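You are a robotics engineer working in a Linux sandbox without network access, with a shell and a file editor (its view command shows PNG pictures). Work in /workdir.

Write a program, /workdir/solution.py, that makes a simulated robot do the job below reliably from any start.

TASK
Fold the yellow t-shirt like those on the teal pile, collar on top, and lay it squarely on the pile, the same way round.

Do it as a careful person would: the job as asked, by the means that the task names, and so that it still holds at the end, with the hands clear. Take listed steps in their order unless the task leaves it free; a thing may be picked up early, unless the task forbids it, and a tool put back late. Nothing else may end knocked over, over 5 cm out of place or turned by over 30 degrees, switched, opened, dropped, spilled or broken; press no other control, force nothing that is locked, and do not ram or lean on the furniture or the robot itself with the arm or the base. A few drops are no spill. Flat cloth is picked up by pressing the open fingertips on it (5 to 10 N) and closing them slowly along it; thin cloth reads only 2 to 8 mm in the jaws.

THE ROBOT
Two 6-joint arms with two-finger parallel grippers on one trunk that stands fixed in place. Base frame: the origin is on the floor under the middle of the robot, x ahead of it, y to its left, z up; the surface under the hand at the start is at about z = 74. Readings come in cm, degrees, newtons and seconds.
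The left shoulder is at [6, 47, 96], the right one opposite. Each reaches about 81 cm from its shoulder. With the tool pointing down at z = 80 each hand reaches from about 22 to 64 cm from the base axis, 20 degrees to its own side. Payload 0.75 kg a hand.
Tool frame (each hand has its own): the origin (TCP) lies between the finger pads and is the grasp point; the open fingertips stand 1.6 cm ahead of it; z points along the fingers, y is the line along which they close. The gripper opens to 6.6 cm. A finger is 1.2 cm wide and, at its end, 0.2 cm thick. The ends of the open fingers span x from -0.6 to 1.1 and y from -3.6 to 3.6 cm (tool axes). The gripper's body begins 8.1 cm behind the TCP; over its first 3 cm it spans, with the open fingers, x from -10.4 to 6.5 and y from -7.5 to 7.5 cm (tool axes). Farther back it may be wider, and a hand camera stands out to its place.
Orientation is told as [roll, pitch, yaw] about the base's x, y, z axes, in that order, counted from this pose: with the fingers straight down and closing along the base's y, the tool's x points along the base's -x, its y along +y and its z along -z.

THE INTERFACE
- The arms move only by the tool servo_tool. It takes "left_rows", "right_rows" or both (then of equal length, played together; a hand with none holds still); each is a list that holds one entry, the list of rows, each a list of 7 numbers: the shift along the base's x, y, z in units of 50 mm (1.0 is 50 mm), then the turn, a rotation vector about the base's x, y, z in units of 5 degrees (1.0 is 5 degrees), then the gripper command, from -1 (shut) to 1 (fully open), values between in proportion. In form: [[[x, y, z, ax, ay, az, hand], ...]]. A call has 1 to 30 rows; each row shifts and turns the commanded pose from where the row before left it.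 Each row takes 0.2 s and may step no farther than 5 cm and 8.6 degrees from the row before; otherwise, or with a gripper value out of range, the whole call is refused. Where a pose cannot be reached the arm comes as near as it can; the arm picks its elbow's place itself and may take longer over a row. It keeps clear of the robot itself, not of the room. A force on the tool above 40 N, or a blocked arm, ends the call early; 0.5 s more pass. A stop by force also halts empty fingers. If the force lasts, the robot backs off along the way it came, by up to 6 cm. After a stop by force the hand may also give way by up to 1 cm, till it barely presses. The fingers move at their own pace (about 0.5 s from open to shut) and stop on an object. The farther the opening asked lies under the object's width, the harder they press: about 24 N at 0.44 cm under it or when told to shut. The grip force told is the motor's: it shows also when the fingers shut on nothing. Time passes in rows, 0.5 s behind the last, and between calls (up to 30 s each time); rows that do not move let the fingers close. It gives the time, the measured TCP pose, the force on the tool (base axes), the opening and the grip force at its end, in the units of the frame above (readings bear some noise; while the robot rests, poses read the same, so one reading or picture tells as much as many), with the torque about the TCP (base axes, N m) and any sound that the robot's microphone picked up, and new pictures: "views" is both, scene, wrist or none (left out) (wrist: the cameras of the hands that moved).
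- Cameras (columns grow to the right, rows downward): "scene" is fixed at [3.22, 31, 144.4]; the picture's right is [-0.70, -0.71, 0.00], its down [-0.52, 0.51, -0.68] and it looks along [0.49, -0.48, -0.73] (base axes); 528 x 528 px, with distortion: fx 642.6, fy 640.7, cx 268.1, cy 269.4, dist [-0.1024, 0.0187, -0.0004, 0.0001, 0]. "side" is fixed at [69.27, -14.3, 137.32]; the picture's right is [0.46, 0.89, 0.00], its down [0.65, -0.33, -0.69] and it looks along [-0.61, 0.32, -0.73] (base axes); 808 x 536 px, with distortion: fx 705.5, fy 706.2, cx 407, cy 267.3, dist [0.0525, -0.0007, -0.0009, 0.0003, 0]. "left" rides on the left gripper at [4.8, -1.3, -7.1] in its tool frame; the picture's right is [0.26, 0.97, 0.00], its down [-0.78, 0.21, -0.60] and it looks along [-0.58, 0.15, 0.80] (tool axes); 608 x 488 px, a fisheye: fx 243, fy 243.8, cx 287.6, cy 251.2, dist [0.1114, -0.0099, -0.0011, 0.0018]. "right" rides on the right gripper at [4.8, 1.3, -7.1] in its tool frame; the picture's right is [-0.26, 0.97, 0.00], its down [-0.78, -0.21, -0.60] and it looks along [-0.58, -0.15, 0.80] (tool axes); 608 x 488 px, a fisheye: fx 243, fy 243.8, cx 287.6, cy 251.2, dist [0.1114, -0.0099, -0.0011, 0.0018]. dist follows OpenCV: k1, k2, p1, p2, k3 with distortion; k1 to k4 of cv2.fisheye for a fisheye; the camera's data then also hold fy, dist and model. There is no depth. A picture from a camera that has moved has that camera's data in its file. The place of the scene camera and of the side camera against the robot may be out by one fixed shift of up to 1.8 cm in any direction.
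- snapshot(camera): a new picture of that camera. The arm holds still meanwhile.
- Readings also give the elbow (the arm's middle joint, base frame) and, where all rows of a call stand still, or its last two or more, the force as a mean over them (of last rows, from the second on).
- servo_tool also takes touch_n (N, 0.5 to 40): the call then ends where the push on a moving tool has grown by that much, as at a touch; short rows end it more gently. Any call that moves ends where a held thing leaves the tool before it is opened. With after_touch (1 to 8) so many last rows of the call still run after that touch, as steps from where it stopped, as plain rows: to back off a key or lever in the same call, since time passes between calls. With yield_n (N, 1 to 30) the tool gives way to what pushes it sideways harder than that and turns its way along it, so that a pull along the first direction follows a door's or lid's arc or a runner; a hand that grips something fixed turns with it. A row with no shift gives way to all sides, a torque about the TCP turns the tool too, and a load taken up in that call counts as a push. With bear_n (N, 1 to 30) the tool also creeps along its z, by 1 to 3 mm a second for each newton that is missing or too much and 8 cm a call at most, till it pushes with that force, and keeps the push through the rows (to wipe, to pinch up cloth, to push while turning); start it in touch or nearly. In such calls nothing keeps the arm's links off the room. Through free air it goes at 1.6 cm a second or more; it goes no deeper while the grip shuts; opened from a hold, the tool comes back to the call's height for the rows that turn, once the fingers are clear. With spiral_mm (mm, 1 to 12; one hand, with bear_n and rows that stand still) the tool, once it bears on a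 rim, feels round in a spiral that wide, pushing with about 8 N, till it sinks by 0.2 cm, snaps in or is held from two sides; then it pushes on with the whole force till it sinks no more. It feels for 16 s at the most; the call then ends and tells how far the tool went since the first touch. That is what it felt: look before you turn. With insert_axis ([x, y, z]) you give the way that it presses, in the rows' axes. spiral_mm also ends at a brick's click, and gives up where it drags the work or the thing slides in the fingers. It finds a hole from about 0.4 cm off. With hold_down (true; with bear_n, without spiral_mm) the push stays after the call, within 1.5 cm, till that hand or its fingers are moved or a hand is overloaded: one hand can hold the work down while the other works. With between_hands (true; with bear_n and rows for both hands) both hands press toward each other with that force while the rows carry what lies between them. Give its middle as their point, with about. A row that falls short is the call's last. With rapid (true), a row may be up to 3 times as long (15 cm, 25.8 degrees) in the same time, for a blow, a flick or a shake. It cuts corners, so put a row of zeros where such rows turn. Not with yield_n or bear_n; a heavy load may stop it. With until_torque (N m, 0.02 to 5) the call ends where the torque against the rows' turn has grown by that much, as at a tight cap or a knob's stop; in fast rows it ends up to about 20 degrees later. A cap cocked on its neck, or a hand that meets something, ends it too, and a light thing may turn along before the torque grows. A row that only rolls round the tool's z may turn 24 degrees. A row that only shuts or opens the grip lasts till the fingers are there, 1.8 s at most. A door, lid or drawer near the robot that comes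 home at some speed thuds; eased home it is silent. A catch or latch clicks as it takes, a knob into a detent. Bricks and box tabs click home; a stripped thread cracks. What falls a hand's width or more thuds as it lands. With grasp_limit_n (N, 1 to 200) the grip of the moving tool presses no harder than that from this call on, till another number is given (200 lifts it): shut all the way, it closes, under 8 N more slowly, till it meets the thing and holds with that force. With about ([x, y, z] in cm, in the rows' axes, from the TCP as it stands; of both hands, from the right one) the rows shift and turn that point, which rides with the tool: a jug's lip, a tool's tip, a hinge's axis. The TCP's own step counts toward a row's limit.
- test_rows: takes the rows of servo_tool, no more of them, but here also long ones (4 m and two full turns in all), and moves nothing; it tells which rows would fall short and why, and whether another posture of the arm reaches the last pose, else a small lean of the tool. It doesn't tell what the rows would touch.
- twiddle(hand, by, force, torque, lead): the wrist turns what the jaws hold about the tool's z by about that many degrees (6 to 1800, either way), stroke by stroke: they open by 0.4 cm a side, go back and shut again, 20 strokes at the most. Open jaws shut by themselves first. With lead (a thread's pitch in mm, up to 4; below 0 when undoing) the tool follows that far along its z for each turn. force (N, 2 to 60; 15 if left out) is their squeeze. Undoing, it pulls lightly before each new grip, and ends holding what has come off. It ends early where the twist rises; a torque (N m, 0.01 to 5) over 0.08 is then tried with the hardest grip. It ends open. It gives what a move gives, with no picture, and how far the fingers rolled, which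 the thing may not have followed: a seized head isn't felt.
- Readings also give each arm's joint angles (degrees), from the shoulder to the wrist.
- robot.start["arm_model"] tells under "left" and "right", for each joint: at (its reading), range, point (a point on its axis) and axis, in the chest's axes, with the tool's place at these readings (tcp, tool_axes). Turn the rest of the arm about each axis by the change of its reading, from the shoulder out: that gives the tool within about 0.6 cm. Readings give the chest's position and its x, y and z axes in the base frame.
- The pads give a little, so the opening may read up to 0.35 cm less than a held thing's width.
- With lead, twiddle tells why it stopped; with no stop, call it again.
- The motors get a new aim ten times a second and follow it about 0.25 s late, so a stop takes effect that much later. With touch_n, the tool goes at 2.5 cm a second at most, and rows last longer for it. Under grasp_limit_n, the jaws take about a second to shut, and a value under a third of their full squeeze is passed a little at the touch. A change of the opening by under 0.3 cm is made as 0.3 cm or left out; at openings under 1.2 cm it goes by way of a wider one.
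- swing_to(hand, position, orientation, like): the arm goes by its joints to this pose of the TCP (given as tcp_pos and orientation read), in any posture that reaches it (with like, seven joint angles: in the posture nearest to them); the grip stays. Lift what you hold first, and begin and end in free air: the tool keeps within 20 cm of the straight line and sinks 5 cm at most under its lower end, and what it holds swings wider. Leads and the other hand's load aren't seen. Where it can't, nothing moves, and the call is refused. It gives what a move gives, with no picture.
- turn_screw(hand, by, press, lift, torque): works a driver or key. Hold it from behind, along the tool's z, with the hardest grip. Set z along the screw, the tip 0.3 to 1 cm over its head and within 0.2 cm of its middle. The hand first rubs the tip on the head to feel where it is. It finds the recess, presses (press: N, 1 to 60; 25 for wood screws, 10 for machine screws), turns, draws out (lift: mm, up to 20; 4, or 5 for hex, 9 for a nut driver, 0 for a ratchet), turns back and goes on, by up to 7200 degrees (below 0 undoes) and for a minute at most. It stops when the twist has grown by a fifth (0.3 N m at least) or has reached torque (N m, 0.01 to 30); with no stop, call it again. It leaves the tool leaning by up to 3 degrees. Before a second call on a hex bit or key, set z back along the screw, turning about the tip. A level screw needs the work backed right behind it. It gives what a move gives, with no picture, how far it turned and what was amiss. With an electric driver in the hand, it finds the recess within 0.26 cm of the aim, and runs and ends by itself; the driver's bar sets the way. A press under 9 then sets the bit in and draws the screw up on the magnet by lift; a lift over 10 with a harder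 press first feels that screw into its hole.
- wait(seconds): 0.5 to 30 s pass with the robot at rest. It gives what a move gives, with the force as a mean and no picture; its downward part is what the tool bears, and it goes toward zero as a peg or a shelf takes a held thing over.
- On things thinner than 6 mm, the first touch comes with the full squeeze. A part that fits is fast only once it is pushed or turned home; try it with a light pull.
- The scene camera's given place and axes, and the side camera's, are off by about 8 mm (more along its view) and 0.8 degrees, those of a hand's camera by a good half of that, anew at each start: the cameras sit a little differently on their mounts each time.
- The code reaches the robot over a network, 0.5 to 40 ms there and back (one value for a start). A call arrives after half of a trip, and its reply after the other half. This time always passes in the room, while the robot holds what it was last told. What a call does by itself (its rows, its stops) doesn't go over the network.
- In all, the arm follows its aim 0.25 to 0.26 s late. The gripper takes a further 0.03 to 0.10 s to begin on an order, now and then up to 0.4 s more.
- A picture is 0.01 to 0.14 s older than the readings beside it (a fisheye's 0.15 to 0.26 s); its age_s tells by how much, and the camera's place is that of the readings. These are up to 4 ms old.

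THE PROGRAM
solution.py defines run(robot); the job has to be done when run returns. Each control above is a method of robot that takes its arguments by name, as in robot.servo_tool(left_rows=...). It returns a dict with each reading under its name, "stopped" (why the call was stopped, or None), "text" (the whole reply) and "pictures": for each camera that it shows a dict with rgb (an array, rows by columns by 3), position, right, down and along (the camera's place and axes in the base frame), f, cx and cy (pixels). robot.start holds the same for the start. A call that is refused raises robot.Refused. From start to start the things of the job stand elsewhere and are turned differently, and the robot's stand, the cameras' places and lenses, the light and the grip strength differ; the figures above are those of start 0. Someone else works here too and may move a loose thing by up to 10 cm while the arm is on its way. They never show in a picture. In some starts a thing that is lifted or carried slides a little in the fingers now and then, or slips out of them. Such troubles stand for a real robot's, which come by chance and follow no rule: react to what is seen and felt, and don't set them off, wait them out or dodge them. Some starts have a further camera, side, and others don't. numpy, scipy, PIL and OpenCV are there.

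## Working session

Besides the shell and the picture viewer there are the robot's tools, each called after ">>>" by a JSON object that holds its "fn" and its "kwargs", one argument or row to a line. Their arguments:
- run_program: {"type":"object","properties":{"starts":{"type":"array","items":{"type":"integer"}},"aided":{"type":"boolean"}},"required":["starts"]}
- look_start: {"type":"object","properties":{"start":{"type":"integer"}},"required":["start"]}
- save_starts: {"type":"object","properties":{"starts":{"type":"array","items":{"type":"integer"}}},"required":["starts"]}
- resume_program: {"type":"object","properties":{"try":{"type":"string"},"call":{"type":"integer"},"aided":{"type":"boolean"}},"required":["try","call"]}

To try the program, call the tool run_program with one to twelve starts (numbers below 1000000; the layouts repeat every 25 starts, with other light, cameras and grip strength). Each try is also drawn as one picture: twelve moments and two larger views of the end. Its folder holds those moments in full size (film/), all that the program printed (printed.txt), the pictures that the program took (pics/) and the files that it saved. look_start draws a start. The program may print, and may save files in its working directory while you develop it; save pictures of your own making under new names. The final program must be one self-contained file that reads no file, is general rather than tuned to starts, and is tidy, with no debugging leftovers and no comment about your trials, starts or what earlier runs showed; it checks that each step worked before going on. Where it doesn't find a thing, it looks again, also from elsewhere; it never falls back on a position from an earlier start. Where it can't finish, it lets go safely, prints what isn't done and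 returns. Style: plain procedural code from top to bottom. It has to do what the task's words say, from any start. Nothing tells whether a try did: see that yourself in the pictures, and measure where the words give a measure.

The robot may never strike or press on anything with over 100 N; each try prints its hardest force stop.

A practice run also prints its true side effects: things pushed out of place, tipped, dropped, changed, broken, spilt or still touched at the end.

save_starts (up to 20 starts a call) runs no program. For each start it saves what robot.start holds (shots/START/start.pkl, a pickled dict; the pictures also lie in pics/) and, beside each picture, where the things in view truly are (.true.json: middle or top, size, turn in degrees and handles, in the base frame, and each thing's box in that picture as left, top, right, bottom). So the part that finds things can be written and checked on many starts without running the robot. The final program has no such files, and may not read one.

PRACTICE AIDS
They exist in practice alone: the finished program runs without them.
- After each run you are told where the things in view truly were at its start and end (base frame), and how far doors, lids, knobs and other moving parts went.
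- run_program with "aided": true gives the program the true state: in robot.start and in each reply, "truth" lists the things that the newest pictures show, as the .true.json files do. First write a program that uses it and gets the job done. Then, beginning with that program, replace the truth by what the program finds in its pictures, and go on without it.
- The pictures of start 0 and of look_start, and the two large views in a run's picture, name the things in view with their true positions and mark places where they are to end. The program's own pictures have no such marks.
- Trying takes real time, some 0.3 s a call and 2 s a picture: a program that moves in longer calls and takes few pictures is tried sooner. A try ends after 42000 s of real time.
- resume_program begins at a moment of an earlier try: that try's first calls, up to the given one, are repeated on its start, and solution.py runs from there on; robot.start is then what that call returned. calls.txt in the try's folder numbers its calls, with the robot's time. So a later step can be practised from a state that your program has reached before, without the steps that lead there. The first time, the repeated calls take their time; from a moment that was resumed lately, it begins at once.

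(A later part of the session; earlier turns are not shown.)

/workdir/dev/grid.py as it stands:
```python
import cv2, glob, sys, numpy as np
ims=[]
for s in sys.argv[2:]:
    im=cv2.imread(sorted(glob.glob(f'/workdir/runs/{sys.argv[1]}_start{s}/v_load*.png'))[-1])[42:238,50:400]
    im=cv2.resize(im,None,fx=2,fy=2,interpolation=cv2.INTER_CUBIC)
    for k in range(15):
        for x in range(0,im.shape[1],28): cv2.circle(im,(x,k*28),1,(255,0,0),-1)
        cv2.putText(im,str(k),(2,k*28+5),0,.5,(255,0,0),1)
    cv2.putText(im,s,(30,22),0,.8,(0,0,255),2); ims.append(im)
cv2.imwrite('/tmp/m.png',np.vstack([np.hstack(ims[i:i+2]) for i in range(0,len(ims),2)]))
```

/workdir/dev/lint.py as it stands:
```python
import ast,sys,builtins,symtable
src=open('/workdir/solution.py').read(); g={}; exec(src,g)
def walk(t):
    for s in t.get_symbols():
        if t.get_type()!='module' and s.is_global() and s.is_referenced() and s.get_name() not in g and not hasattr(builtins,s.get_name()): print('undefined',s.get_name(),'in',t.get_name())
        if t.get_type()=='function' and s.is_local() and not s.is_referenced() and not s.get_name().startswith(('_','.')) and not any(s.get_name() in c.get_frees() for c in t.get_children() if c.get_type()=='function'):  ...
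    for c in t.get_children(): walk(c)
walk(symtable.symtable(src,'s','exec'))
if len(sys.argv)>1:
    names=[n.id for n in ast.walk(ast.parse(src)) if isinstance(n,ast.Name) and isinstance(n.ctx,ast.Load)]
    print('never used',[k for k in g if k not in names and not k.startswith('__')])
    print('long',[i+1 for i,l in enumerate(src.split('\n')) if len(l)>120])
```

>>> {"fn": "run_program", "kwargs": {
  "starts": [1000,1002,1004,1008,1009,1011,1013,1015,1016,1019,1021,1022]
}}

```text
start 1000: the program ran to its end; ended at 332 s after 215 calls; force stops 0; side effects: none; picture: runs/092_start1000/film.png
truly, at the start (base frame, cm): yellow t-shirt middle [42.2, 4.2, 74.2], its own corners (two of the hem, then the upper outer ends) [[19.1, -12.6, 74.2], [19.0, 20.7, 74.2], [53.6, 29.5, 74.3], [53.8, -21.0, 74.3]], the middle of its top edge [62.5, 4.3, 74.2], 100% lying open; folded teal t-shirt middle [37.1, -42.4, 77.1], turned -88.0 degrees; folded teal t-shirt middle [38.2, -43.1, 75.0], turned -90.0 degrees
truly, at the end (base frame, cm): yellow t-shirt middle [36.4, -43.1, 79.3], its own corners (two of the hem, then the upper outer ends) [[47.1, -38.2, 79.1], [47.8, -44.6, 79.2], [38.2, -39.1, 79.4], [39.1, -47.8, 80.0]], the middle of its top edge [46.6, -43.0, 78.8], 28% lying open; folded teal t-shirt middle [37.7, -43.0, 77.1], turned -88.0 degrees; folded teal t-shirt middle [39.1, -42.7, 75.0], turned -89.0 degrees
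The shirt is folded to 21.1 x 19.8 cm and lies on the pile, turned by 2 degrees, its edges within 1.0 cm of the pile's.

start 1002: the program ran to its end; ended at 341 s after 214 calls; force stops 0; side effects: none; picture: runs/092_start1002/film.png
truly, at the start (base frame, cm): yellow t-shirt middle [42.3, 5.0, 74.2], its own corners (two of the hem, then the upper outer ends) [[18.1, -10.2, 74.2], [20.3, 23.1, 74.2], [55.4, 29.4, 74.3], [52.1, -21.0, 74.3]], the middle of its top edge [62.5, 3.7, 74.2], 100% lying open; folded teal t-shirt middle [39.9, -40.4, 77.1], turned -109.0 degrees; folded teal t-shirt middle [40.5, -41.3, 75.0], turned -111.0 degrees
truly, at the end (base frame, cm): yellow t-shirt middle [38.0, -39.7, 79.3], its own corners (two of the hem, then the upper outer ends) [[50.9, -37.2, 79.3], [47.9, -45.4, 79.5], [39.9, -36.0, 78.7], [38.9, -44.3, 79.4]], the middle of its top edge [47.0, -43.7, 79.3], 29% lying open; folded teal t-shirt middle [38.7, -40.7, 77.1], turned -109.0 degrees; folded teal t-shirt middle [39.9, -40.9, 75.0], turned -108.0 degrees
The shirt is folded to 21.8 x 20.2 cm and lies on the pile, turned by 2 degrees, its edges within 1.4 cm of the pile's.

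start 1004: the program ran to its end; ended at 326 s after 213 calls; force stops 0; side effects: none; picture: runs/092_start1004/film.png
truly, at the start (base frame, cm): yellow t-shirt middle [42.1, 5.8, 74.2], its own corners (two of the hem, then the upper outer ends) [[18.8, -10.7, 74.2], [19.1, 22.6, 74.2], [53.8, 30.9, 74.3], [53.4, -19.5, 74.3]], the middle of its top edge [62.4, 5.6, 74.2], 100% lying open; folded teal t-shirt middle [35.4, -31.5, 77.1], turned -99.0 degrees; folded teal t-shirt middle [36.3, -33.0, 75.0], turned -101.0 degrees
truly, at the end (base frame, cm): yellow t-shirt middle [33.9, -30.8, 79.3], its own corners (two of the hem, then the upper outer ends) [[46.4, -27.2, 79.5], [43.8, -35.8, 79.2], [31.9, -28.2, 78.6], [36.3, -36.0, 80.6]], the middle of its top edge [43.5, -32.1, 78.7], 29% lying open; folded teal t-shirt middle [35.4, -31.0, 77.1], turned -96.0 degrees; folded teal t-shirt middle [36.4, -31.5, 75.0], turned -96.0 degrees
The shirt is folded to 22.2 x 19.6 cm and lies on the pile, turned by 1 degrees, its edges within 0.7 cm of the pile's.

start 1008: the program ran to its end; ended at 359 s after 229 calls; force stops 0; side effects: none; picture: runs/092_start1008/film.png
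truly, at the start (base frame, cm): yellow t-shirt middle [42.7, 8.5, 74.2], its own corners (two of the hem, then the upper outer ends) [[21.0, -10.1, 74.2], [18.2, 23.1, 74.2], [52.0, 34.6, 74.3], [56.2, -15.7, 74.3]], the middle of its top edge [62.9, 10.1, 74.2], 100% lying open; folded teal t-shirt middle [43.1, -33.2, 77.1], turned -97.0 degrees; folded teal t-shirt middle [43.9, -34.7, 75.0], turned -100.0 degrees
truly, at the end (base frame, cm): yellow t-shirt middle [41.4, -32.6, 79.3], its own corners (two of the hem, then the upper outer ends) [[52.9, -29.2, 80.4], [53.0, -37.7, 79.3], [41.4, -29.6, 78.7], [44.5, -36.8, 79.6]], the middle of its top edge [50.9, -33.1, 79.1], 28% lying open; folded teal t-shirt middle [43.2, -33.0, 77.1], turned -95.0 degrees; folded teal t-shirt middle [44.3, -33.6, 75.0], turned -95.0 degrees
The shirt is folded to 21.7 x 19.3 cm and lies on the pile, turned by 2 degrees, its edges within 0.8 cm of the pile's.

start 1009: the program ran to its end; ended at 327 s after 214 calls; force stops 0; side effects: none; picture: runs/092_start1009/film.png
truly, at the start (base frame, cm): yellow t-shirt middle [43.0, 3.5, 74.2], its own corners (two of the hem, then the upper outer ends) [[18.3, -10.8, 74.2], [21.6, 22.4, 74.2], [56.9, 27.5, 74.3], [52.0, -22.7, 74.3]], the middle of its top edge [63.2, 1.6, 74.2], 100% lying open; folded teal t-shirt middle [46.7, -40.4, 77.1], turned -61.0 degrees; folded teal t-shirt middle [47.9, -40.9, 75.0], turned -63.0 degrees
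truly, at the end (base frame, cm): yellow t-shirt middle [45.2, -41.2, 79.3], its own corners (two of the hem, then the upper outer ends) [[53.3, -32.9, 79.3], [56.2, -38.0, 79.1], [42.7, -38.7, 78.9], [49.8, -43.2, 79.7]], the middle of its top edge [54.5, -37.0, 78.8], 28% lying open; folded teal t-shirt middle [46.4, -41.2, 77.1], turned -62.0 degrees; folded teal t-shirt middle [46.6, -41.4, 75.0], turned -63.0 degrees
The shirt is folded to 21.3 x 18.9 cm and lies on the pile, turned by 0 degrees, its edges within 1.1 cm of the pile's.

start 1011: the program ran to its end; ended at 303 s after 203 calls; force stops 0; side effects: none; picture: runs/092_start1011/film.png
truly, at the start (base frame, cm): yellow t-shirt middle [43.4, 6.7, 74.2], its own corners (two of the hem, then the upper outer ends) [[20.9, -10.7, 74.2], [19.7, 22.5, 74.2], [54.0, 32.3, 74.3], [55.8, -18.1, 74.3]], the middle of its top edge [63.7, 7.4, 74.2], 100% lying open; folded teal t-shirt middle [39.9, -30.0, 77.1], turned -100.0 degrees; folded teal t-shirt middle [40.7, -31.4, 75.0], turned -102.0 degrees; stand mixer middle [80.0, 63.0, 105.2], turned 90.0 degrees
truly, at the end (base frame, cm): yellow t-shirt middle [38.0, -29.5, 79.4], its own corners (two of the hem, then the upper outer ends) [[49.5, -27.3, 79.9], [48.8, -32.6, 79.1], [38.0, -25.4, 79.1], [40.1, -35.1, 80.4]], the middle of its top edge [47.6, -31.5, 79.3], 27% lying open; folded teal t-shirt middle [39.7, -30.0, 77.1], turned -100.0 degrees; folded teal t-shirt middle [40.6, -31.0, 75.0], turned -101.0 degrees
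The shirt is folded to 21.8 x 18.6 cm and lies on the pile, turned by 2 degrees, its edges within 1.1 cm of the pile's.

start 1013: the program ran to its end; ended at 340 s after 214 calls; force stops 0; side effects: none; picture: runs/092_start1013/film.png
truly, at the start (base frame, cm): yellow t-shirt middle [44.8, 7.7, 74.2], its own corners (two of the hem, then the upper outer ends) [[21.2, -8.3, 74.2], [22.1, 25.0, 74.2], [57.0, 32.6, 74.3], [55.6, -17.9, 74.3]], the middle of its top edge [65.1, 7.1, 74.2], 100% lying open; folded teal t-shirt middle [36.3, -34.7, 77.1], turned -109.0 degrees; folded teal t-shirt middle [36.9, -35.6, 75.0], turned -112.0 degrees; stand mixer middle [80.0, 63.0, 105.2], turned 90.0 degrees
truly, at the end (base frame, cm): yellow t-shirt middle [35.2, -34.5, 79.3], its own corners (two of the hem, then the upper outer ends) [[47.0, -34.2, 79.5], [44.1, -41.6, 79.3], [33.9, -32.2, 78.6], [36.3, -40.2, 79.9]], the middle of its top edge [44.6, -39.1, 78.8], 28% lying open; folded teal t-shirt middle [36.6, -35.3, 77.1], turned -109.0 degrees; folded teal t-shirt middle [37.6, -35.5, 75.0], turned -111.0 degrees
The shirt is folded to 21.1 x 19.9 cm and lies on the pile, turned by -1 degrees, its edges within 1.4 cm of the pile's.

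start 1015: the program ran to its end; ended at 351 s after 228 calls; force stops 0; side effects: none; picture: runs/092_start1015/film.png
truly, at the start (base frame, cm): yellow t-shirt middle [42.1, -0.4, 74.2], its own corners (two of the hem, then the upper outer ends) [[20.0, -18.4, 74.2], [18.0, 14.9, 74.2], [52.1, 25.5, 74.3], [55.1, -24.9, 74.3]], the middle of its top edge [62.4, 0.8, 74.2], 100% lying open; folded teal t-shirt middle [36.6, -46.7, 77.1], turned -110.0 degrees; folded teal t-shirt middle [37.2, -47.5, 75.0], turned -112.0 degrees
truly, at the end (base frame, cm): yellow t-shirt middle [34.7, -45.6, 79.3], its own corners (two of the hem, then the upper outer ends) [[46.3, -45.9, 79.5], [43.7, -53.8, 79.2], [36.8, -42.8, 80.1], [36.3, -49.4, 78.6]], the middle of its top edge [44.5, -48.4, 78.7], 29% lying open; folded teal t-shirt middle [36.0, -46.4, 77.1], turned -108.0 degrees; folded teal t-shirt middle [36.9, -46.7, 75.0], turned -110.0 degrees
The shirt is folded to 21.4 x 20.5 cm and lies on the pile, turned by -1 degrees, its edges within 1.5 cm of the pile's.

start 1016: the program ran to its end; ended at 326 s after 201 calls; force stops 0; side effects: none; picture: runs/092_start1016/film.png
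truly, at the start (base frame, cm): yellow t-shirt middle [45.9, 5.4, 74.2], its own corners (two of the hem, then the upper outer ends) [[22.6, -11.1, 74.2], [22.9, 22.2, 74.2], [57.6, 30.5, 74.3], [57.2, -19.9, 74.3]], the middle of its top edge [66.2, 5.3, 74.2], 100% lying open; folded teal t-shirt middle [41.7, -33.2, 77.1], turned -110.0 degrees; folded teal t-shirt middle [42.3, -34.0, 75.0], turned -112.0 degrees
truly, at the end (base frame, cm): yellow t-shirt middle [39.9, -32.4, 79.3], its own corners (two of the hem, then the upper outer ends) [[52.4, -31.0, 79.8], [49.8, -39.0, 79.3], [42.6, -30.1, 78.6], [41.9, -37.2, 79.6]], the middle of its top edge [49.2, -35.3, 78.7], 29% lying open; folded teal t-shirt middle [41.0, -32.4, 77.1], turned -108.0 degrees; folded teal t-shirt middle [41.9, -33.1, 75.0], turned -108.0 degrees
The shirt is folded to 21.6 x 20.5 cm and lies on the pile, turned by 1 degrees, its edges within 1.1 cm of the pile's.

start 1019: the program ran to its end; ended at 360 s after 226 calls; force stops 0; side effects: none; picture: runs/092_start1019/film.png
truly, at the start (base frame, cm): yellow t-shirt middle [43.1, 13.5, 74.2], its own corners (two of the hem, then the upper outer ends) [[21.9, -5.6, 74.2], [18.3, 27.5, 74.2], [51.7, 39.8, 74.3], [57.3, -10.4, 74.3]], the middle of its top edge [63.3, 15.7, 74.2], 100% lying open; folded teal t-shirt middle [35.7, -31.8, 77.1], turned -55.0 degrees; folded teal t-shirt middle [36.9, -32.2, 75.0], turned -58.0 degrees
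truly, at the end (base frame, cm): yellow t-shirt middle [35.0, -30.9, 79.4], its own corners (two of the hem, then the upper outer ends) [[39.9, -20.8, 79.8], [45.7, -26.4, 79.3], [33.9, -26.6, 79.1], [40.8, -33.0, 79.7]], the middle of its top edge [42.6, -24.6, 79.1], 27% lying open; folded teal t-shirt middle [36.5, -30.9, 77.1], turned -54.0 degrees; folded teal t-shirt middle [36.5, -31.2, 75.0], turned -55.0 degrees
The shirt is folded to 21.4 x 19.0 cm and lies on the pile, turned by 1 degrees, its edges within 1.3 cm of the pile's.

start 1021: the program ran to its end; ended at 335 s after 214 calls; force stops 0; side effects: none; picture: runs/092_start1021/film.png
truly, at the start (base frame, cm): yellow t-shirt middle [43.9, 4.4, 74.2], its own corners (two of the hem, then the upper outer ends) [[19.0, -9.5, 74.2], [22.8, 23.6, 74.2], [58.2, 28.2, 74.3], [52.4, -22.0, 74.3]], the middle of its top edge [64.1, 2.1, 74.2], 100% lying open; folded teal t-shirt middle [35.8, -42.1, 77.1], turned -80.0 degrees; folded teal t-shirt middle [37.2, -42.0, 75.0], turned -82.0 degrees
truly, at the end (base frame, cm): yellow t-shirt middle [34.9, -41.1, 79.3], its own corners (two of the hem, then the upper outer ends) [[45.3, -34.2, 80.2], [47.0, -41.8, 79.2], [35.3, -37.4, 78.9], [37.4, -46.9, 80.4]], the middle of its top edge [44.3, -40.4, 79.0], 28% lying open; folded teal t-shirt middle [36.3, -41.0, 77.1], turned -86.0 degrees; folded teal t-shirt middle [37.7, -40.6, 75.0], turned -86.0 degrees
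The shirt is folded to 21.8 x 19.0 cm and lies on the pile, turned by 1 degrees, its edges within 0.6 cm of the pile's.

start 1022: the program ran to its end; ended at 344 s after 215 calls; force stops 0; side effects: none; picture: runs/092_start1022/film.png
truly, at the start (base frame, cm): yellow t-shirt middle [42.6, 4.6, 74.2], its own corners (two of the hem, then the upper outer ends) [[18.1, -9.9, 74.2], [21.0, 23.3, 74.2], [56.3, 28.8, 74.3], [51.8, -21.5, 74.3]], the middle of its top edge [62.8, 2.8, 74.2], 100% lying open; folded teal t-shirt middle [38.7, -39.8, 77.1], turned -77.0 degrees; folded teal t-shirt middle [40.0, -39.7, 75.0], turned -79.0 degrees
truly, at the end (base frame, cm): yellow t-shirt middle [37.5, -39.8, 79.3], its own corners (two of the hem, then the upper outer ends) [[48.6, -34.8, 79.6], [48.9, -40.4, 79.5], [38.9, -34.9, 79.1], [40.7, -44.8, 79.6]], the middle of its top edge [47.8, -39.8, 79.7], 28% lying open; folded teal t-shirt middle [38.4, -39.5, 77.1], turned -86.0 degrees; folded teal t-shirt middle [39.8, -39.3, 75.0], turned -87.0 degrees
The shirt is folded to 21.5 x 19.3 cm and lies on the pile, turned by 2 degrees, its edges within 1.2 cm of the pile's.
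```

>>> {"fn": "save_starts", "kwargs": {
  "starts": [1000,1002,1004,1008,1009,1011,1013,1015,1016,1019,1021,1022]
}}

```text
shots/1000: start.pkl, pics/000_scene.true.json, pics/000_right.true.json, pics/000_left.true.json, pics/000_side.true.json
shots/1002: start.pkl, pics/000_scene.true.json, pics/000_right.true.json, pics/000_left.true.json, pics/000_side.true.json
shots/1004: start.pkl, pics/000_scene.true.json, pics/000_right.true.json, pics/000_left.true.json, pics/000_side.true.json
shots/1008: start.pkl, pics/000_scene.true.json, pics/000_right.true.json, pics/000_left.true.json, pics/000_side.true.json
shots/1009: start.pkl, pics/000_scene.true.json, pics/000_right.true.json, pics/000_left.true.json, pics/000_side.true.json
shots/1011: start.pkl, pics/000_scene.true.json, pics/000_right.true.json, pics/000_left.true.json, pics/000_side.true.json
shots/1013: start.pkl, pics/000_scene.true.json, pics/000_right.true.json, pics/000_left.true.json, pics/000_side.true.json
shots/1015: start.pkl, pics/000_scene.true.json, pics/000_right.true.json, pics/000_left.true.json, pics/000_side.true.json
shots/1016: start.pkl, pics/000_scene.true.json, pics/000_right.true.json, pics/000_left.true.json, pics/000_side.true.json
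shots/1019: start.pkl, pics/000_scene.true.json, pics/000_right.true.json, pics/000_left.true.json, pics/000_side.true.json
shots/1021: start.pkl, pics/000_scene.true.json, pics/000_right.true.json, pics/000_left.true.json, pics/000_side.true.json
shots/1022: start.pkl, pics/000_scene.true.json, pics/000_right.true.json, pics/000_left.true.json, pics/000_side.true.json
```

```bash
cd /workdir; for s in 1000 1002 1004 1008 1009 1011 1013 1015 1016 1019 1021 1022; do echo $s; done | OMP_NUM_THREADS=1 xargs -P 2 -n 1 python3 dev/replay.py 092; python3 dev/grid.py 092 1000 1002 1004 1008 1009 1011 && cp /tmp/m.png /tmp/m1.png; python3 dev/grid.py 092 1013 1015 1016 1019 1021 1022 && cp /tmp/m.png /tmp/m2.png
```

```text
1000 0.8 pile[38 -43 3] flat flat 58r 59l half half 99l 100r strip 121l 122r packet[34.5 -3.6 179.6][20.9 20.6] packet[53.4 2.9 49.7][20.9 19.5] pile[38 -43 3] 167r pile[40 -32 -19] pile[39 -23 29] 199l 200r 213l 214r load[39 -23 31][21.2 19.9] rel[-0.6 -0.1] load[43 -43 -3] load[38 -43 5]
1002 1.0 pile[39 -41 -18] flat flat 58r 59l half half 99l 100r strip 121l 122r packet[34.5 -3.8 180 ][20.7 20.2] packet[53.7 2.3 52.9][20.9 20.2] pile[39 -41 -18] 166r pile[41 -36 -14] pile[40 -23 32] 197l 199r 212l 213r load[39 -22 34][21.9 20.3] rel[0 0.5] load[40 -36 -26] load[38 -41 -17]
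1004 0.9 pile[36 -31 -8] flat flat 58r 59l half half 98l 99r strip 120l 121r packet[33.9 -4.1 175.7][21.4 20.3] packet[53.2 3 50.9][21.3 19.5] pile[36 -31 -7] 165r pile[38 -17 -1] pile[39 -23 28] 196l 197r 210l 211r load[39 -23 29][22.2 19.6] rel[-0.2 0.2] load[41 -31 -1] load[36 -30 -4]
1008 0.8 pile[43 -34 -7] flat flat flat 75r 76l half half 115l 116r strip 137l 138r packet[34.7 -3.6 183.3][21.4 19 ] packet[53.7 2.4 50.3][21.3 19.1] pile[43 -34 -7] 180r pile[41 -34 -4] pile[39 -23 32] 211l 212r 226l 227r load[38 -23 34][21.8 19.3] rel[-0.7 0.3] load[43 -37 4] load[43 -33 -3]
1009 0.9 pile[46 -42 29] flat flat 58r 59l half half 98l 99r strip 120l 121r packet[33.8 -4.2 178.5][20.9 18.7] packet[53.9 2.4 50.9][20.9 19.1] pile[46 -42 29] 165r pile[49 -41 29] pile[39 -23 34] 197l 198r 211l 212r load[39 -22 34][21.3 19 ] rel[-0.3 0.7] load[43 -35 5] load[45 -43 28]
1011 0.9 pile[40 -29 -9] flat flat flat 74r 75l half half 115l 116r strip 136l 137r packet[34.1 -3.7 177.6][21.3 19.8] packet[53.8 2.9 49.8][20.9 18.3] pile[40 -30 -9] 180r pile[39 -22 28] 197l 198r 211l 212r load[38 -22 30][21.8 18.6] rel[-0.8 0.1] load[39 -29 -7]
1013 0.8 pile[36 -35 -19] flat flat 57r 58l half half 98l 99r strip 120l 121r packet[34.2 -3.9 180.1][20.8 19.5] packet[53.9 2.5 53.8][20.6 19.6] pile[36 -35 -19] 165r pile[37 -18 20] pile[39 -23 27] 195l 196r 210l 211r load[38 -23 26][21.1 19.9] rel[-1 0.3] load[39 -36 -24] load[36 -35 -20]
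1015 0.8 pile[36 -47 -20] flat flat flat 75l 76r half half 116r 117l strip 137l 138r packet[34.8 3.6 180.1][20.9 19.6] packet[53.5 2.9 51.9][20.9 19.9] pile[36 -47 -20] 180r pile[40 -37 -16] pile[39 -23 32] 212l 213r 227l 228r load[38 -23 31][21.4 20.5] rel[-0.8 0.4] load[40 -31 -15] load[35 -47 -20]
1016 0.9 pile[42 -33 -20] flat 41r 42l half half 81l 82r strip 104l 105r packet[33.8 -3.8 181.5][20.8 20.4] packet[53.3 2.7 49.7][20.8 19.6] pile[42 -33 -20] 151r pile[40 -33 -14] pile[39 -23 34] 184l 185r 198l 199r load[39 -23 35][21.6 20.5] rel[-0.4 -0.5] load[40 -37 -22] load[41 -33 -17]
1019 0.8 pile[36 -32 35] flat flat 58r 59l half half 99l 100r strip 121l 122r packet[33.9 -3.5 180.7][20.9 19.8] packet[53.1 3.1 50.2][20.5 18.3] pile[36 -32 35] 165r pile[42 -38 49] pile[47 -33 46] pile[38 -23 31] 211l 212r 226l 227r load[38 -23 33][21.3 19 ] rel[-0.5 0.8] load[40 -28 34] load[36 -31 37]
1021 0.8 pile[36 -42 11] flat flat 58r 59l half half 99l 100r strip 120l 121r packet[34.4 -2.6 180.2][21.4 18.1] packet[53.1 2.8 47.4][20.7 18.7] pile[36 -42 11] 166r pile[39 -32 -33] pile[40 -22 25] 196l 197r 211l 212r load[40 -22 26][21.8 19 ] rel[-0.4 0 ] load[43 -42 -8] load[36 -41 7]
1022 0.9 pile[39 -40 14] flat flat 57r 58l half half 98l 99r strip 120l 121r packet[34.1 -3.7 180.3][21.1 20 ] packet[52.9 2.6 46.9][20.9 19.1] pile[39 -40 14] 166r pile[40 -32 -17] pile[39 -23 28] 198l 199r 212l 213r load[39 -23 30][21.5 19.3] rel[-0 -0.5] load[43 -40 6] load[39 -40 6]
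```

View /tmp/m1.png

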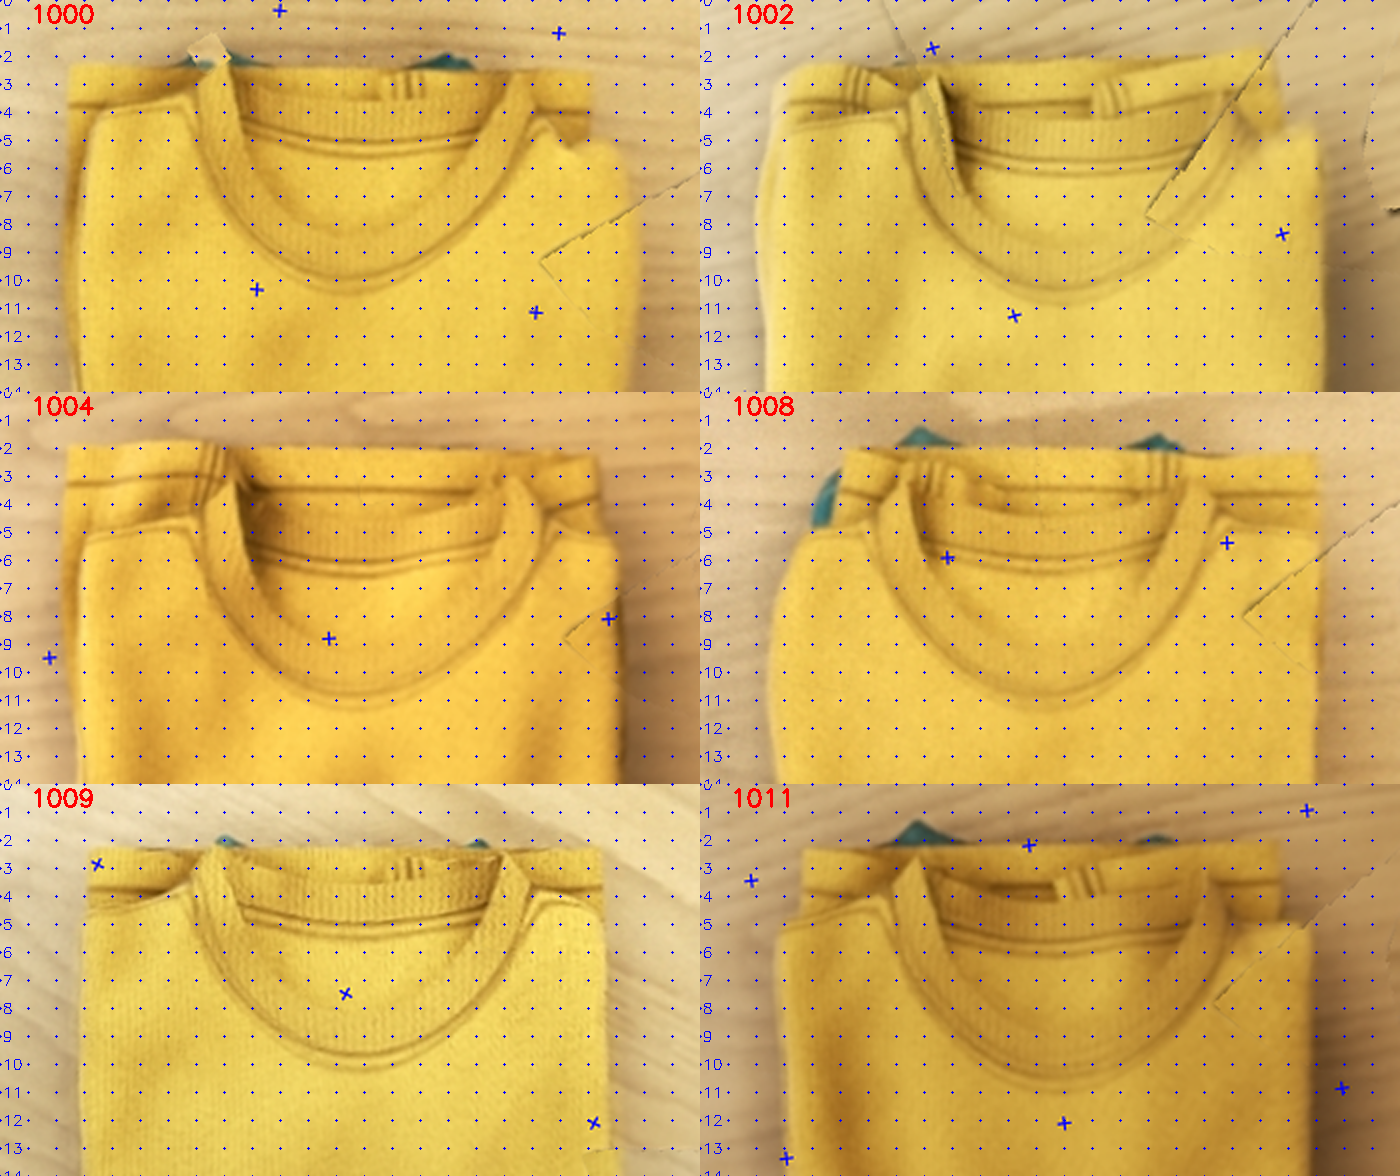

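View /tmp/m2.png

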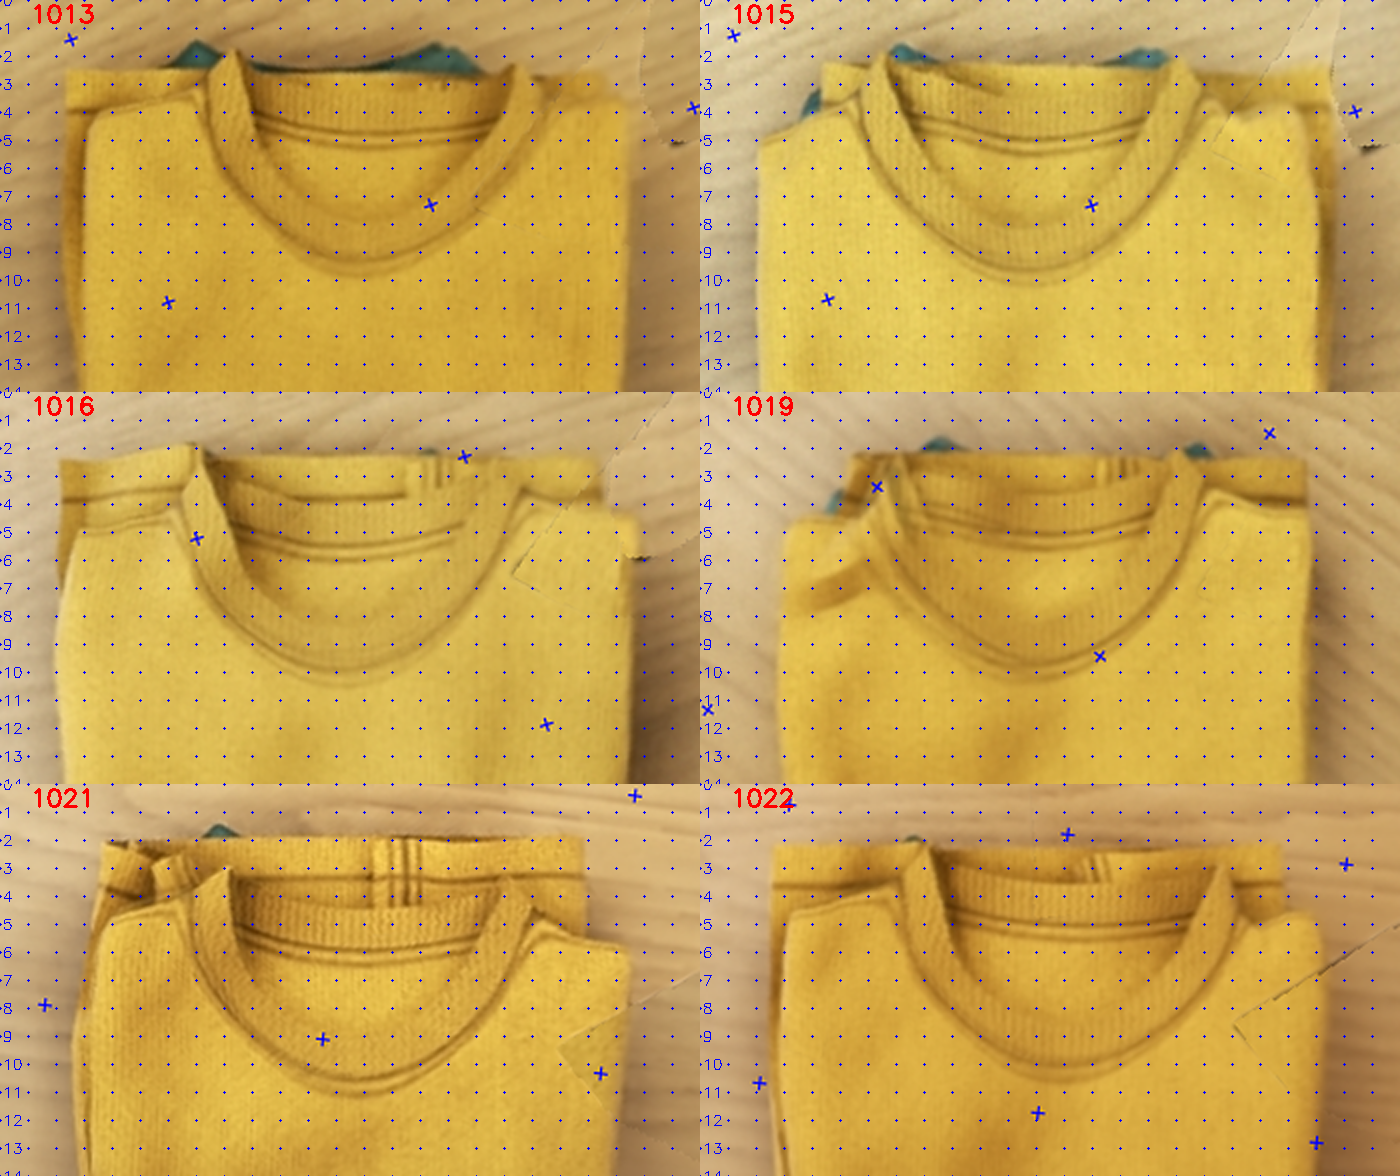

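>>> {"fn": "run_program", "kwargs": {
  "starts": [1024]
}}

```text
start 1024: the program ran to its end; ended at 352 s after 228 calls; force stops 0; side effects: none; picture: runs/094_start1024/film.png
truly, at the start (base frame, cm): yellow t-shirt middle [42.9, 7.4, 74.2], its own corners (two of the hem, then the upper outer ends) [[20.0, -9.6, 74.2], [19.5, 23.7, 74.2], [54.0, 32.8, 74.3], [54.8, -17.6, 74.3]], the middle of its top edge [63.2, 7.7, 74.2], 100% lying open; folded teal t-shirt middle [35.1, -33.6, 77.1], turned -118.0 degrees; folded teal t-shirt middle [35.5, -34.3, 75.0], turned -120.0 degrees
truly, at the end (base frame, cm): yellow t-shirt middle [35.3, -32.6, 79.4], its own corners (two of the hem, then the upper outer ends) [[45.8, -36.7, 79.2], [42.9, -40.8, 79.2], [38.8, -32.1, 78.7], [35.9, -38.3, 80.3]], the middle of its top edge [43.8, -37.4, 79.7], 28% lying open; folded teal t-shirt middle [36.3, -33.2, 77.1], turned -120.0 degrees; folded teal t-shirt middle [37.1, -33.4, 75.0], turned -121.0 degrees
The shirt is folded to 21.3 x 19.6 cm and lies on the pile, turned by -3 degrees, its edges within 0.9 cm of the pile's.
```

>>> {"fn": "save_starts", "kwargs": {
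  "starts": [1024]
}}

```text
shots/1024: start.pkl, pics/000_scene.true.json, pics/000_right.true.json, pics/000_left.true.json, pics/000_side.true.json
```

```bash
cd /workdir && R=$(ls runs | grep start1024 | cut -d_ -f1) && python3 dev/replay.py $R 1024 && cp runs/${R}_start1024/film.png /tmp/m2.png && python3 - <<'E'
import cv2, glob, numpy as np
ims=[]
for s in range(1000,1025):
    im=cv2.resize(cv2.imread(sorted(glob.glob(f'runs/09*_start{s}/v_load*.png'))[-1])[28:-28,28:-28],(340,340),interpolation=cv2.INTER_AREA)
    cv2.putText(im,str(s),(3,333),0,.6,(0,0,255),2); ims.append(im)
cv2.imwrite('/tmp/m1.png',np.vstack([np.hstack(ims[i:i+5]) for i in range(0,25,5)]))
E
md5sum solution.py runs/09*_start10*/solution.py | cut -c1-32 | sort | uniq -c; python3 dev/lint.py x | grep -v "^unused"; grep -n "open(\|pickle\|imwrite\|truth" solution.py; grep -l "Not done" runs/09*_start10*/printed.txt
```

```text
1024 0.8 pile[35 -34 -28] flat flat flat 74r 75l half half 115l 116r strip 137l 138r packet[34.3 -3.1 180.7][20.4 19 ] packet[53.2 3.2 51 ][20.5 18.6] pile[35 -34 -27] 180r pile[37 -18 18] pile[39 -23 28] 211l 212r 225l 226r load[39 -23 25][21.3 19.6] rel[-0.5 0 ] load[37 -19 -72] load[36 -33 -33]
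     26 41d3038b3c0c734b555eb52837f3d81c
never used ['ARMPIT', 'run']
long []
```

View /tmp/m1.png

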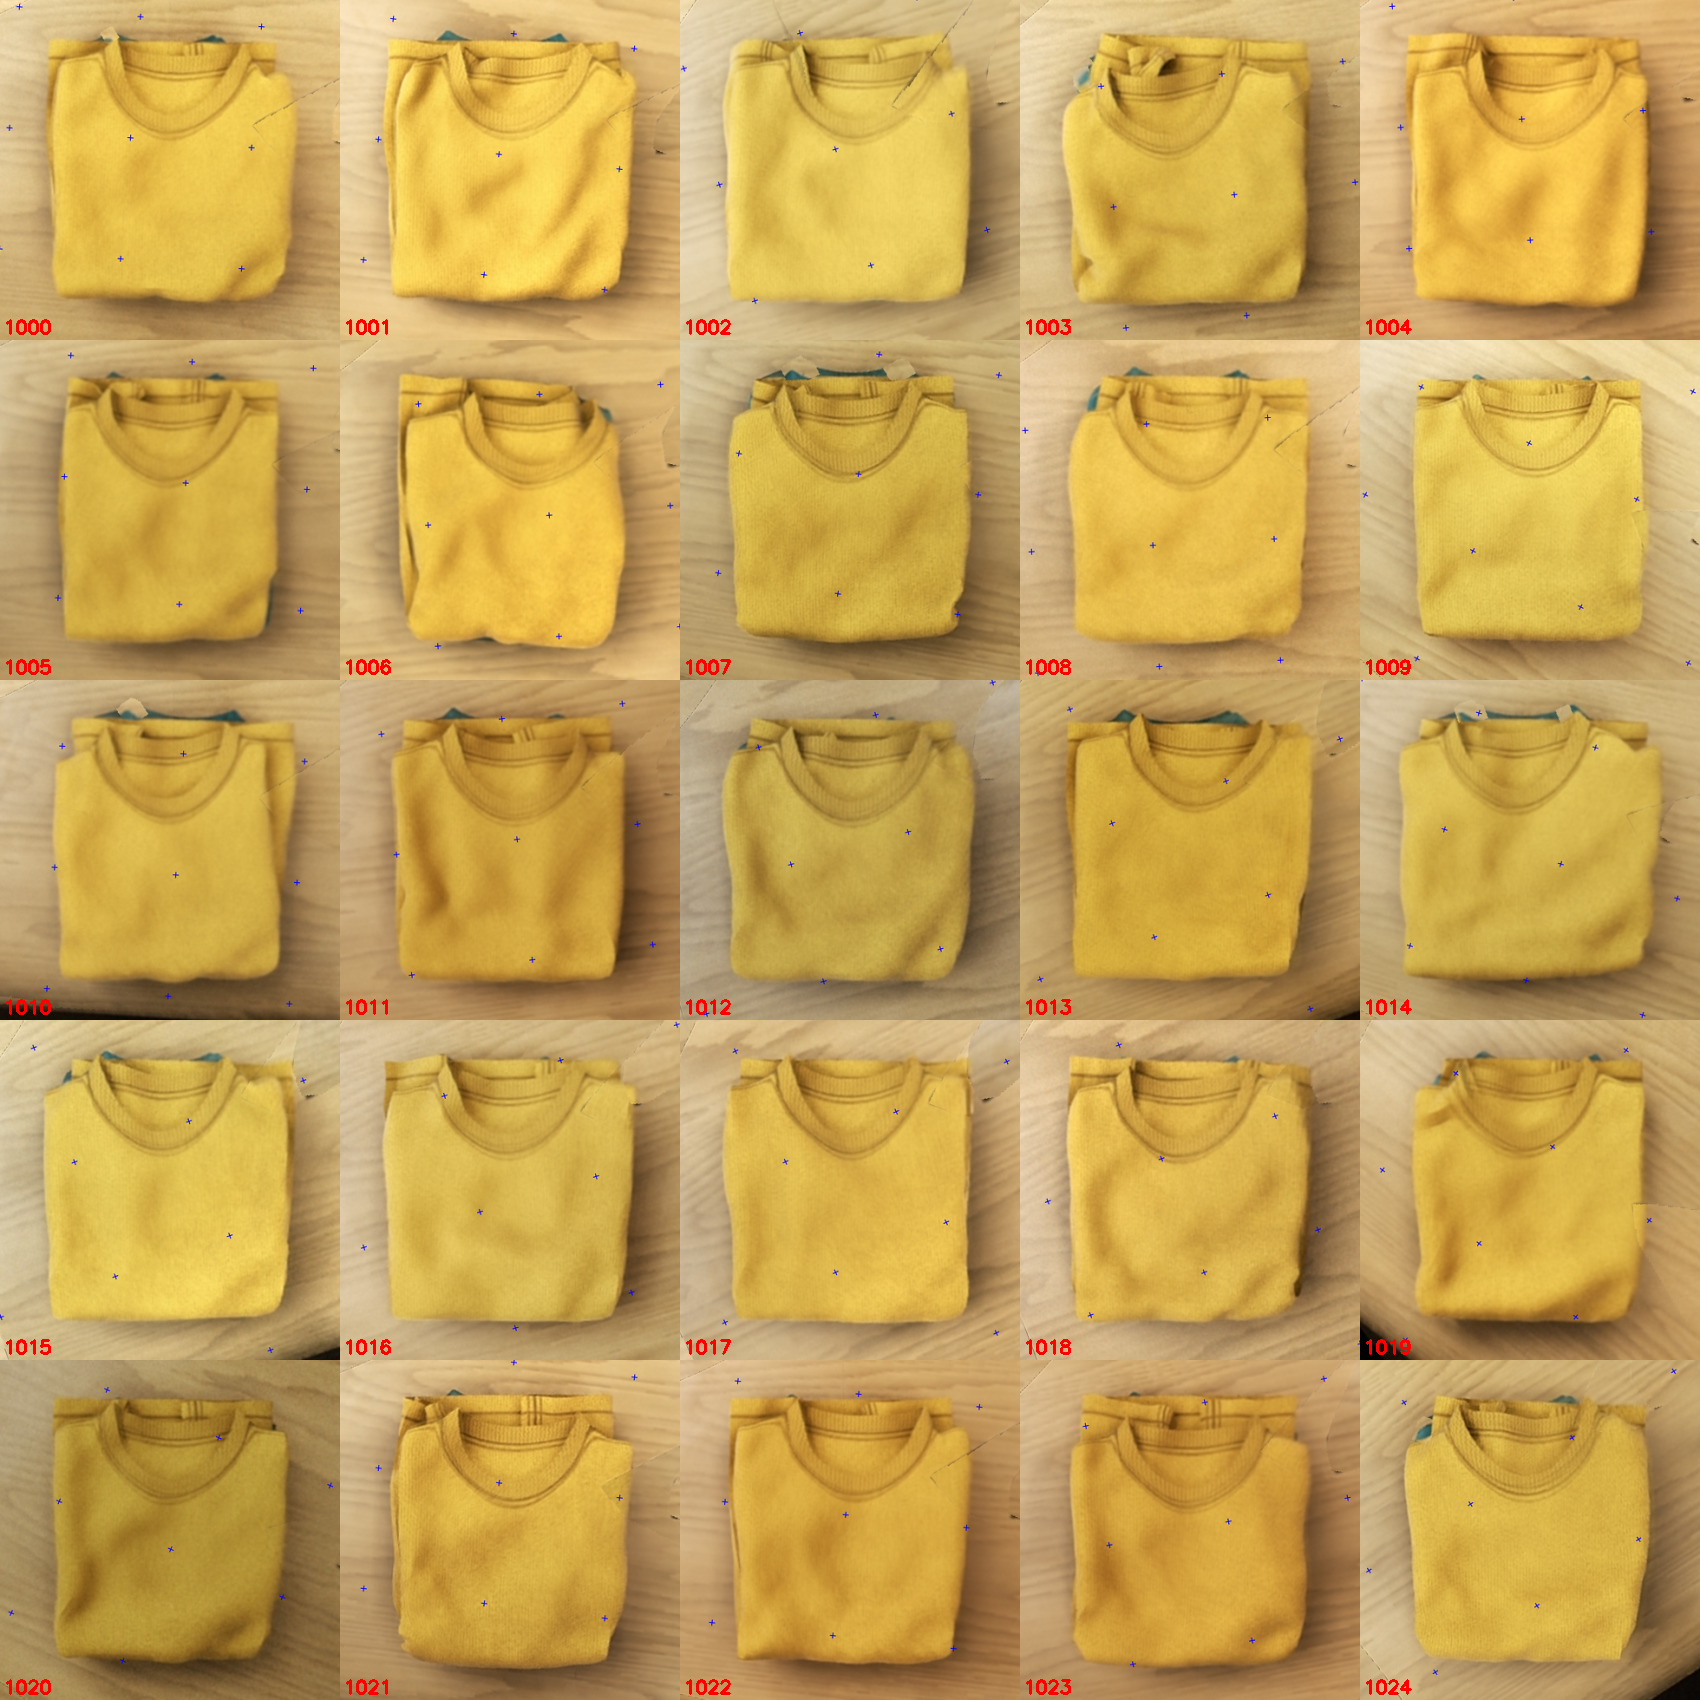

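View /tmp/m2.png

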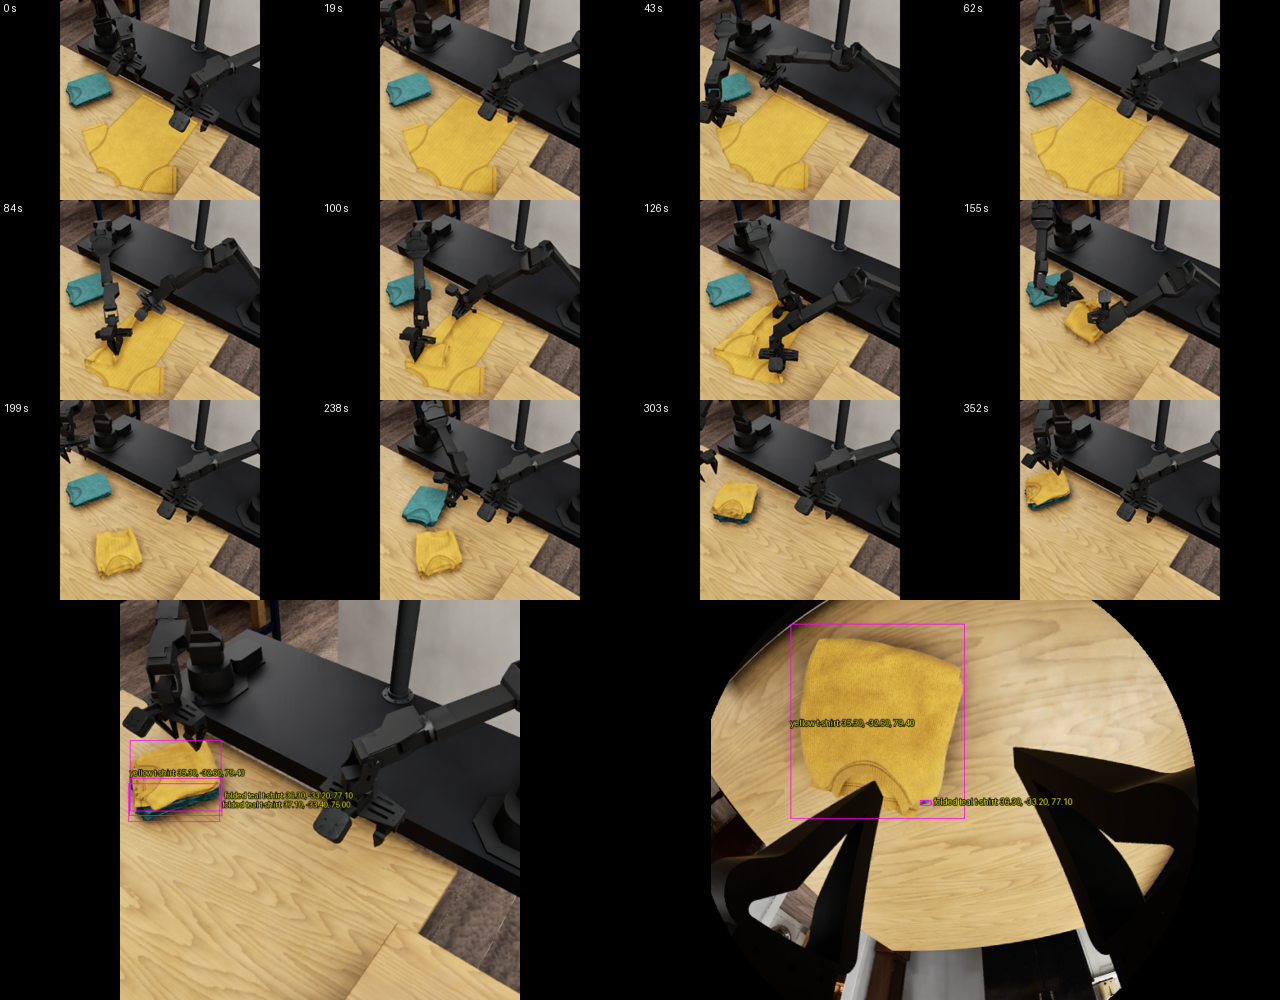

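```bash
cd /workdir; md5sum solution.py
```

```text
41d3038b3c0c734b555eb52837f3d81c  solution.py
```

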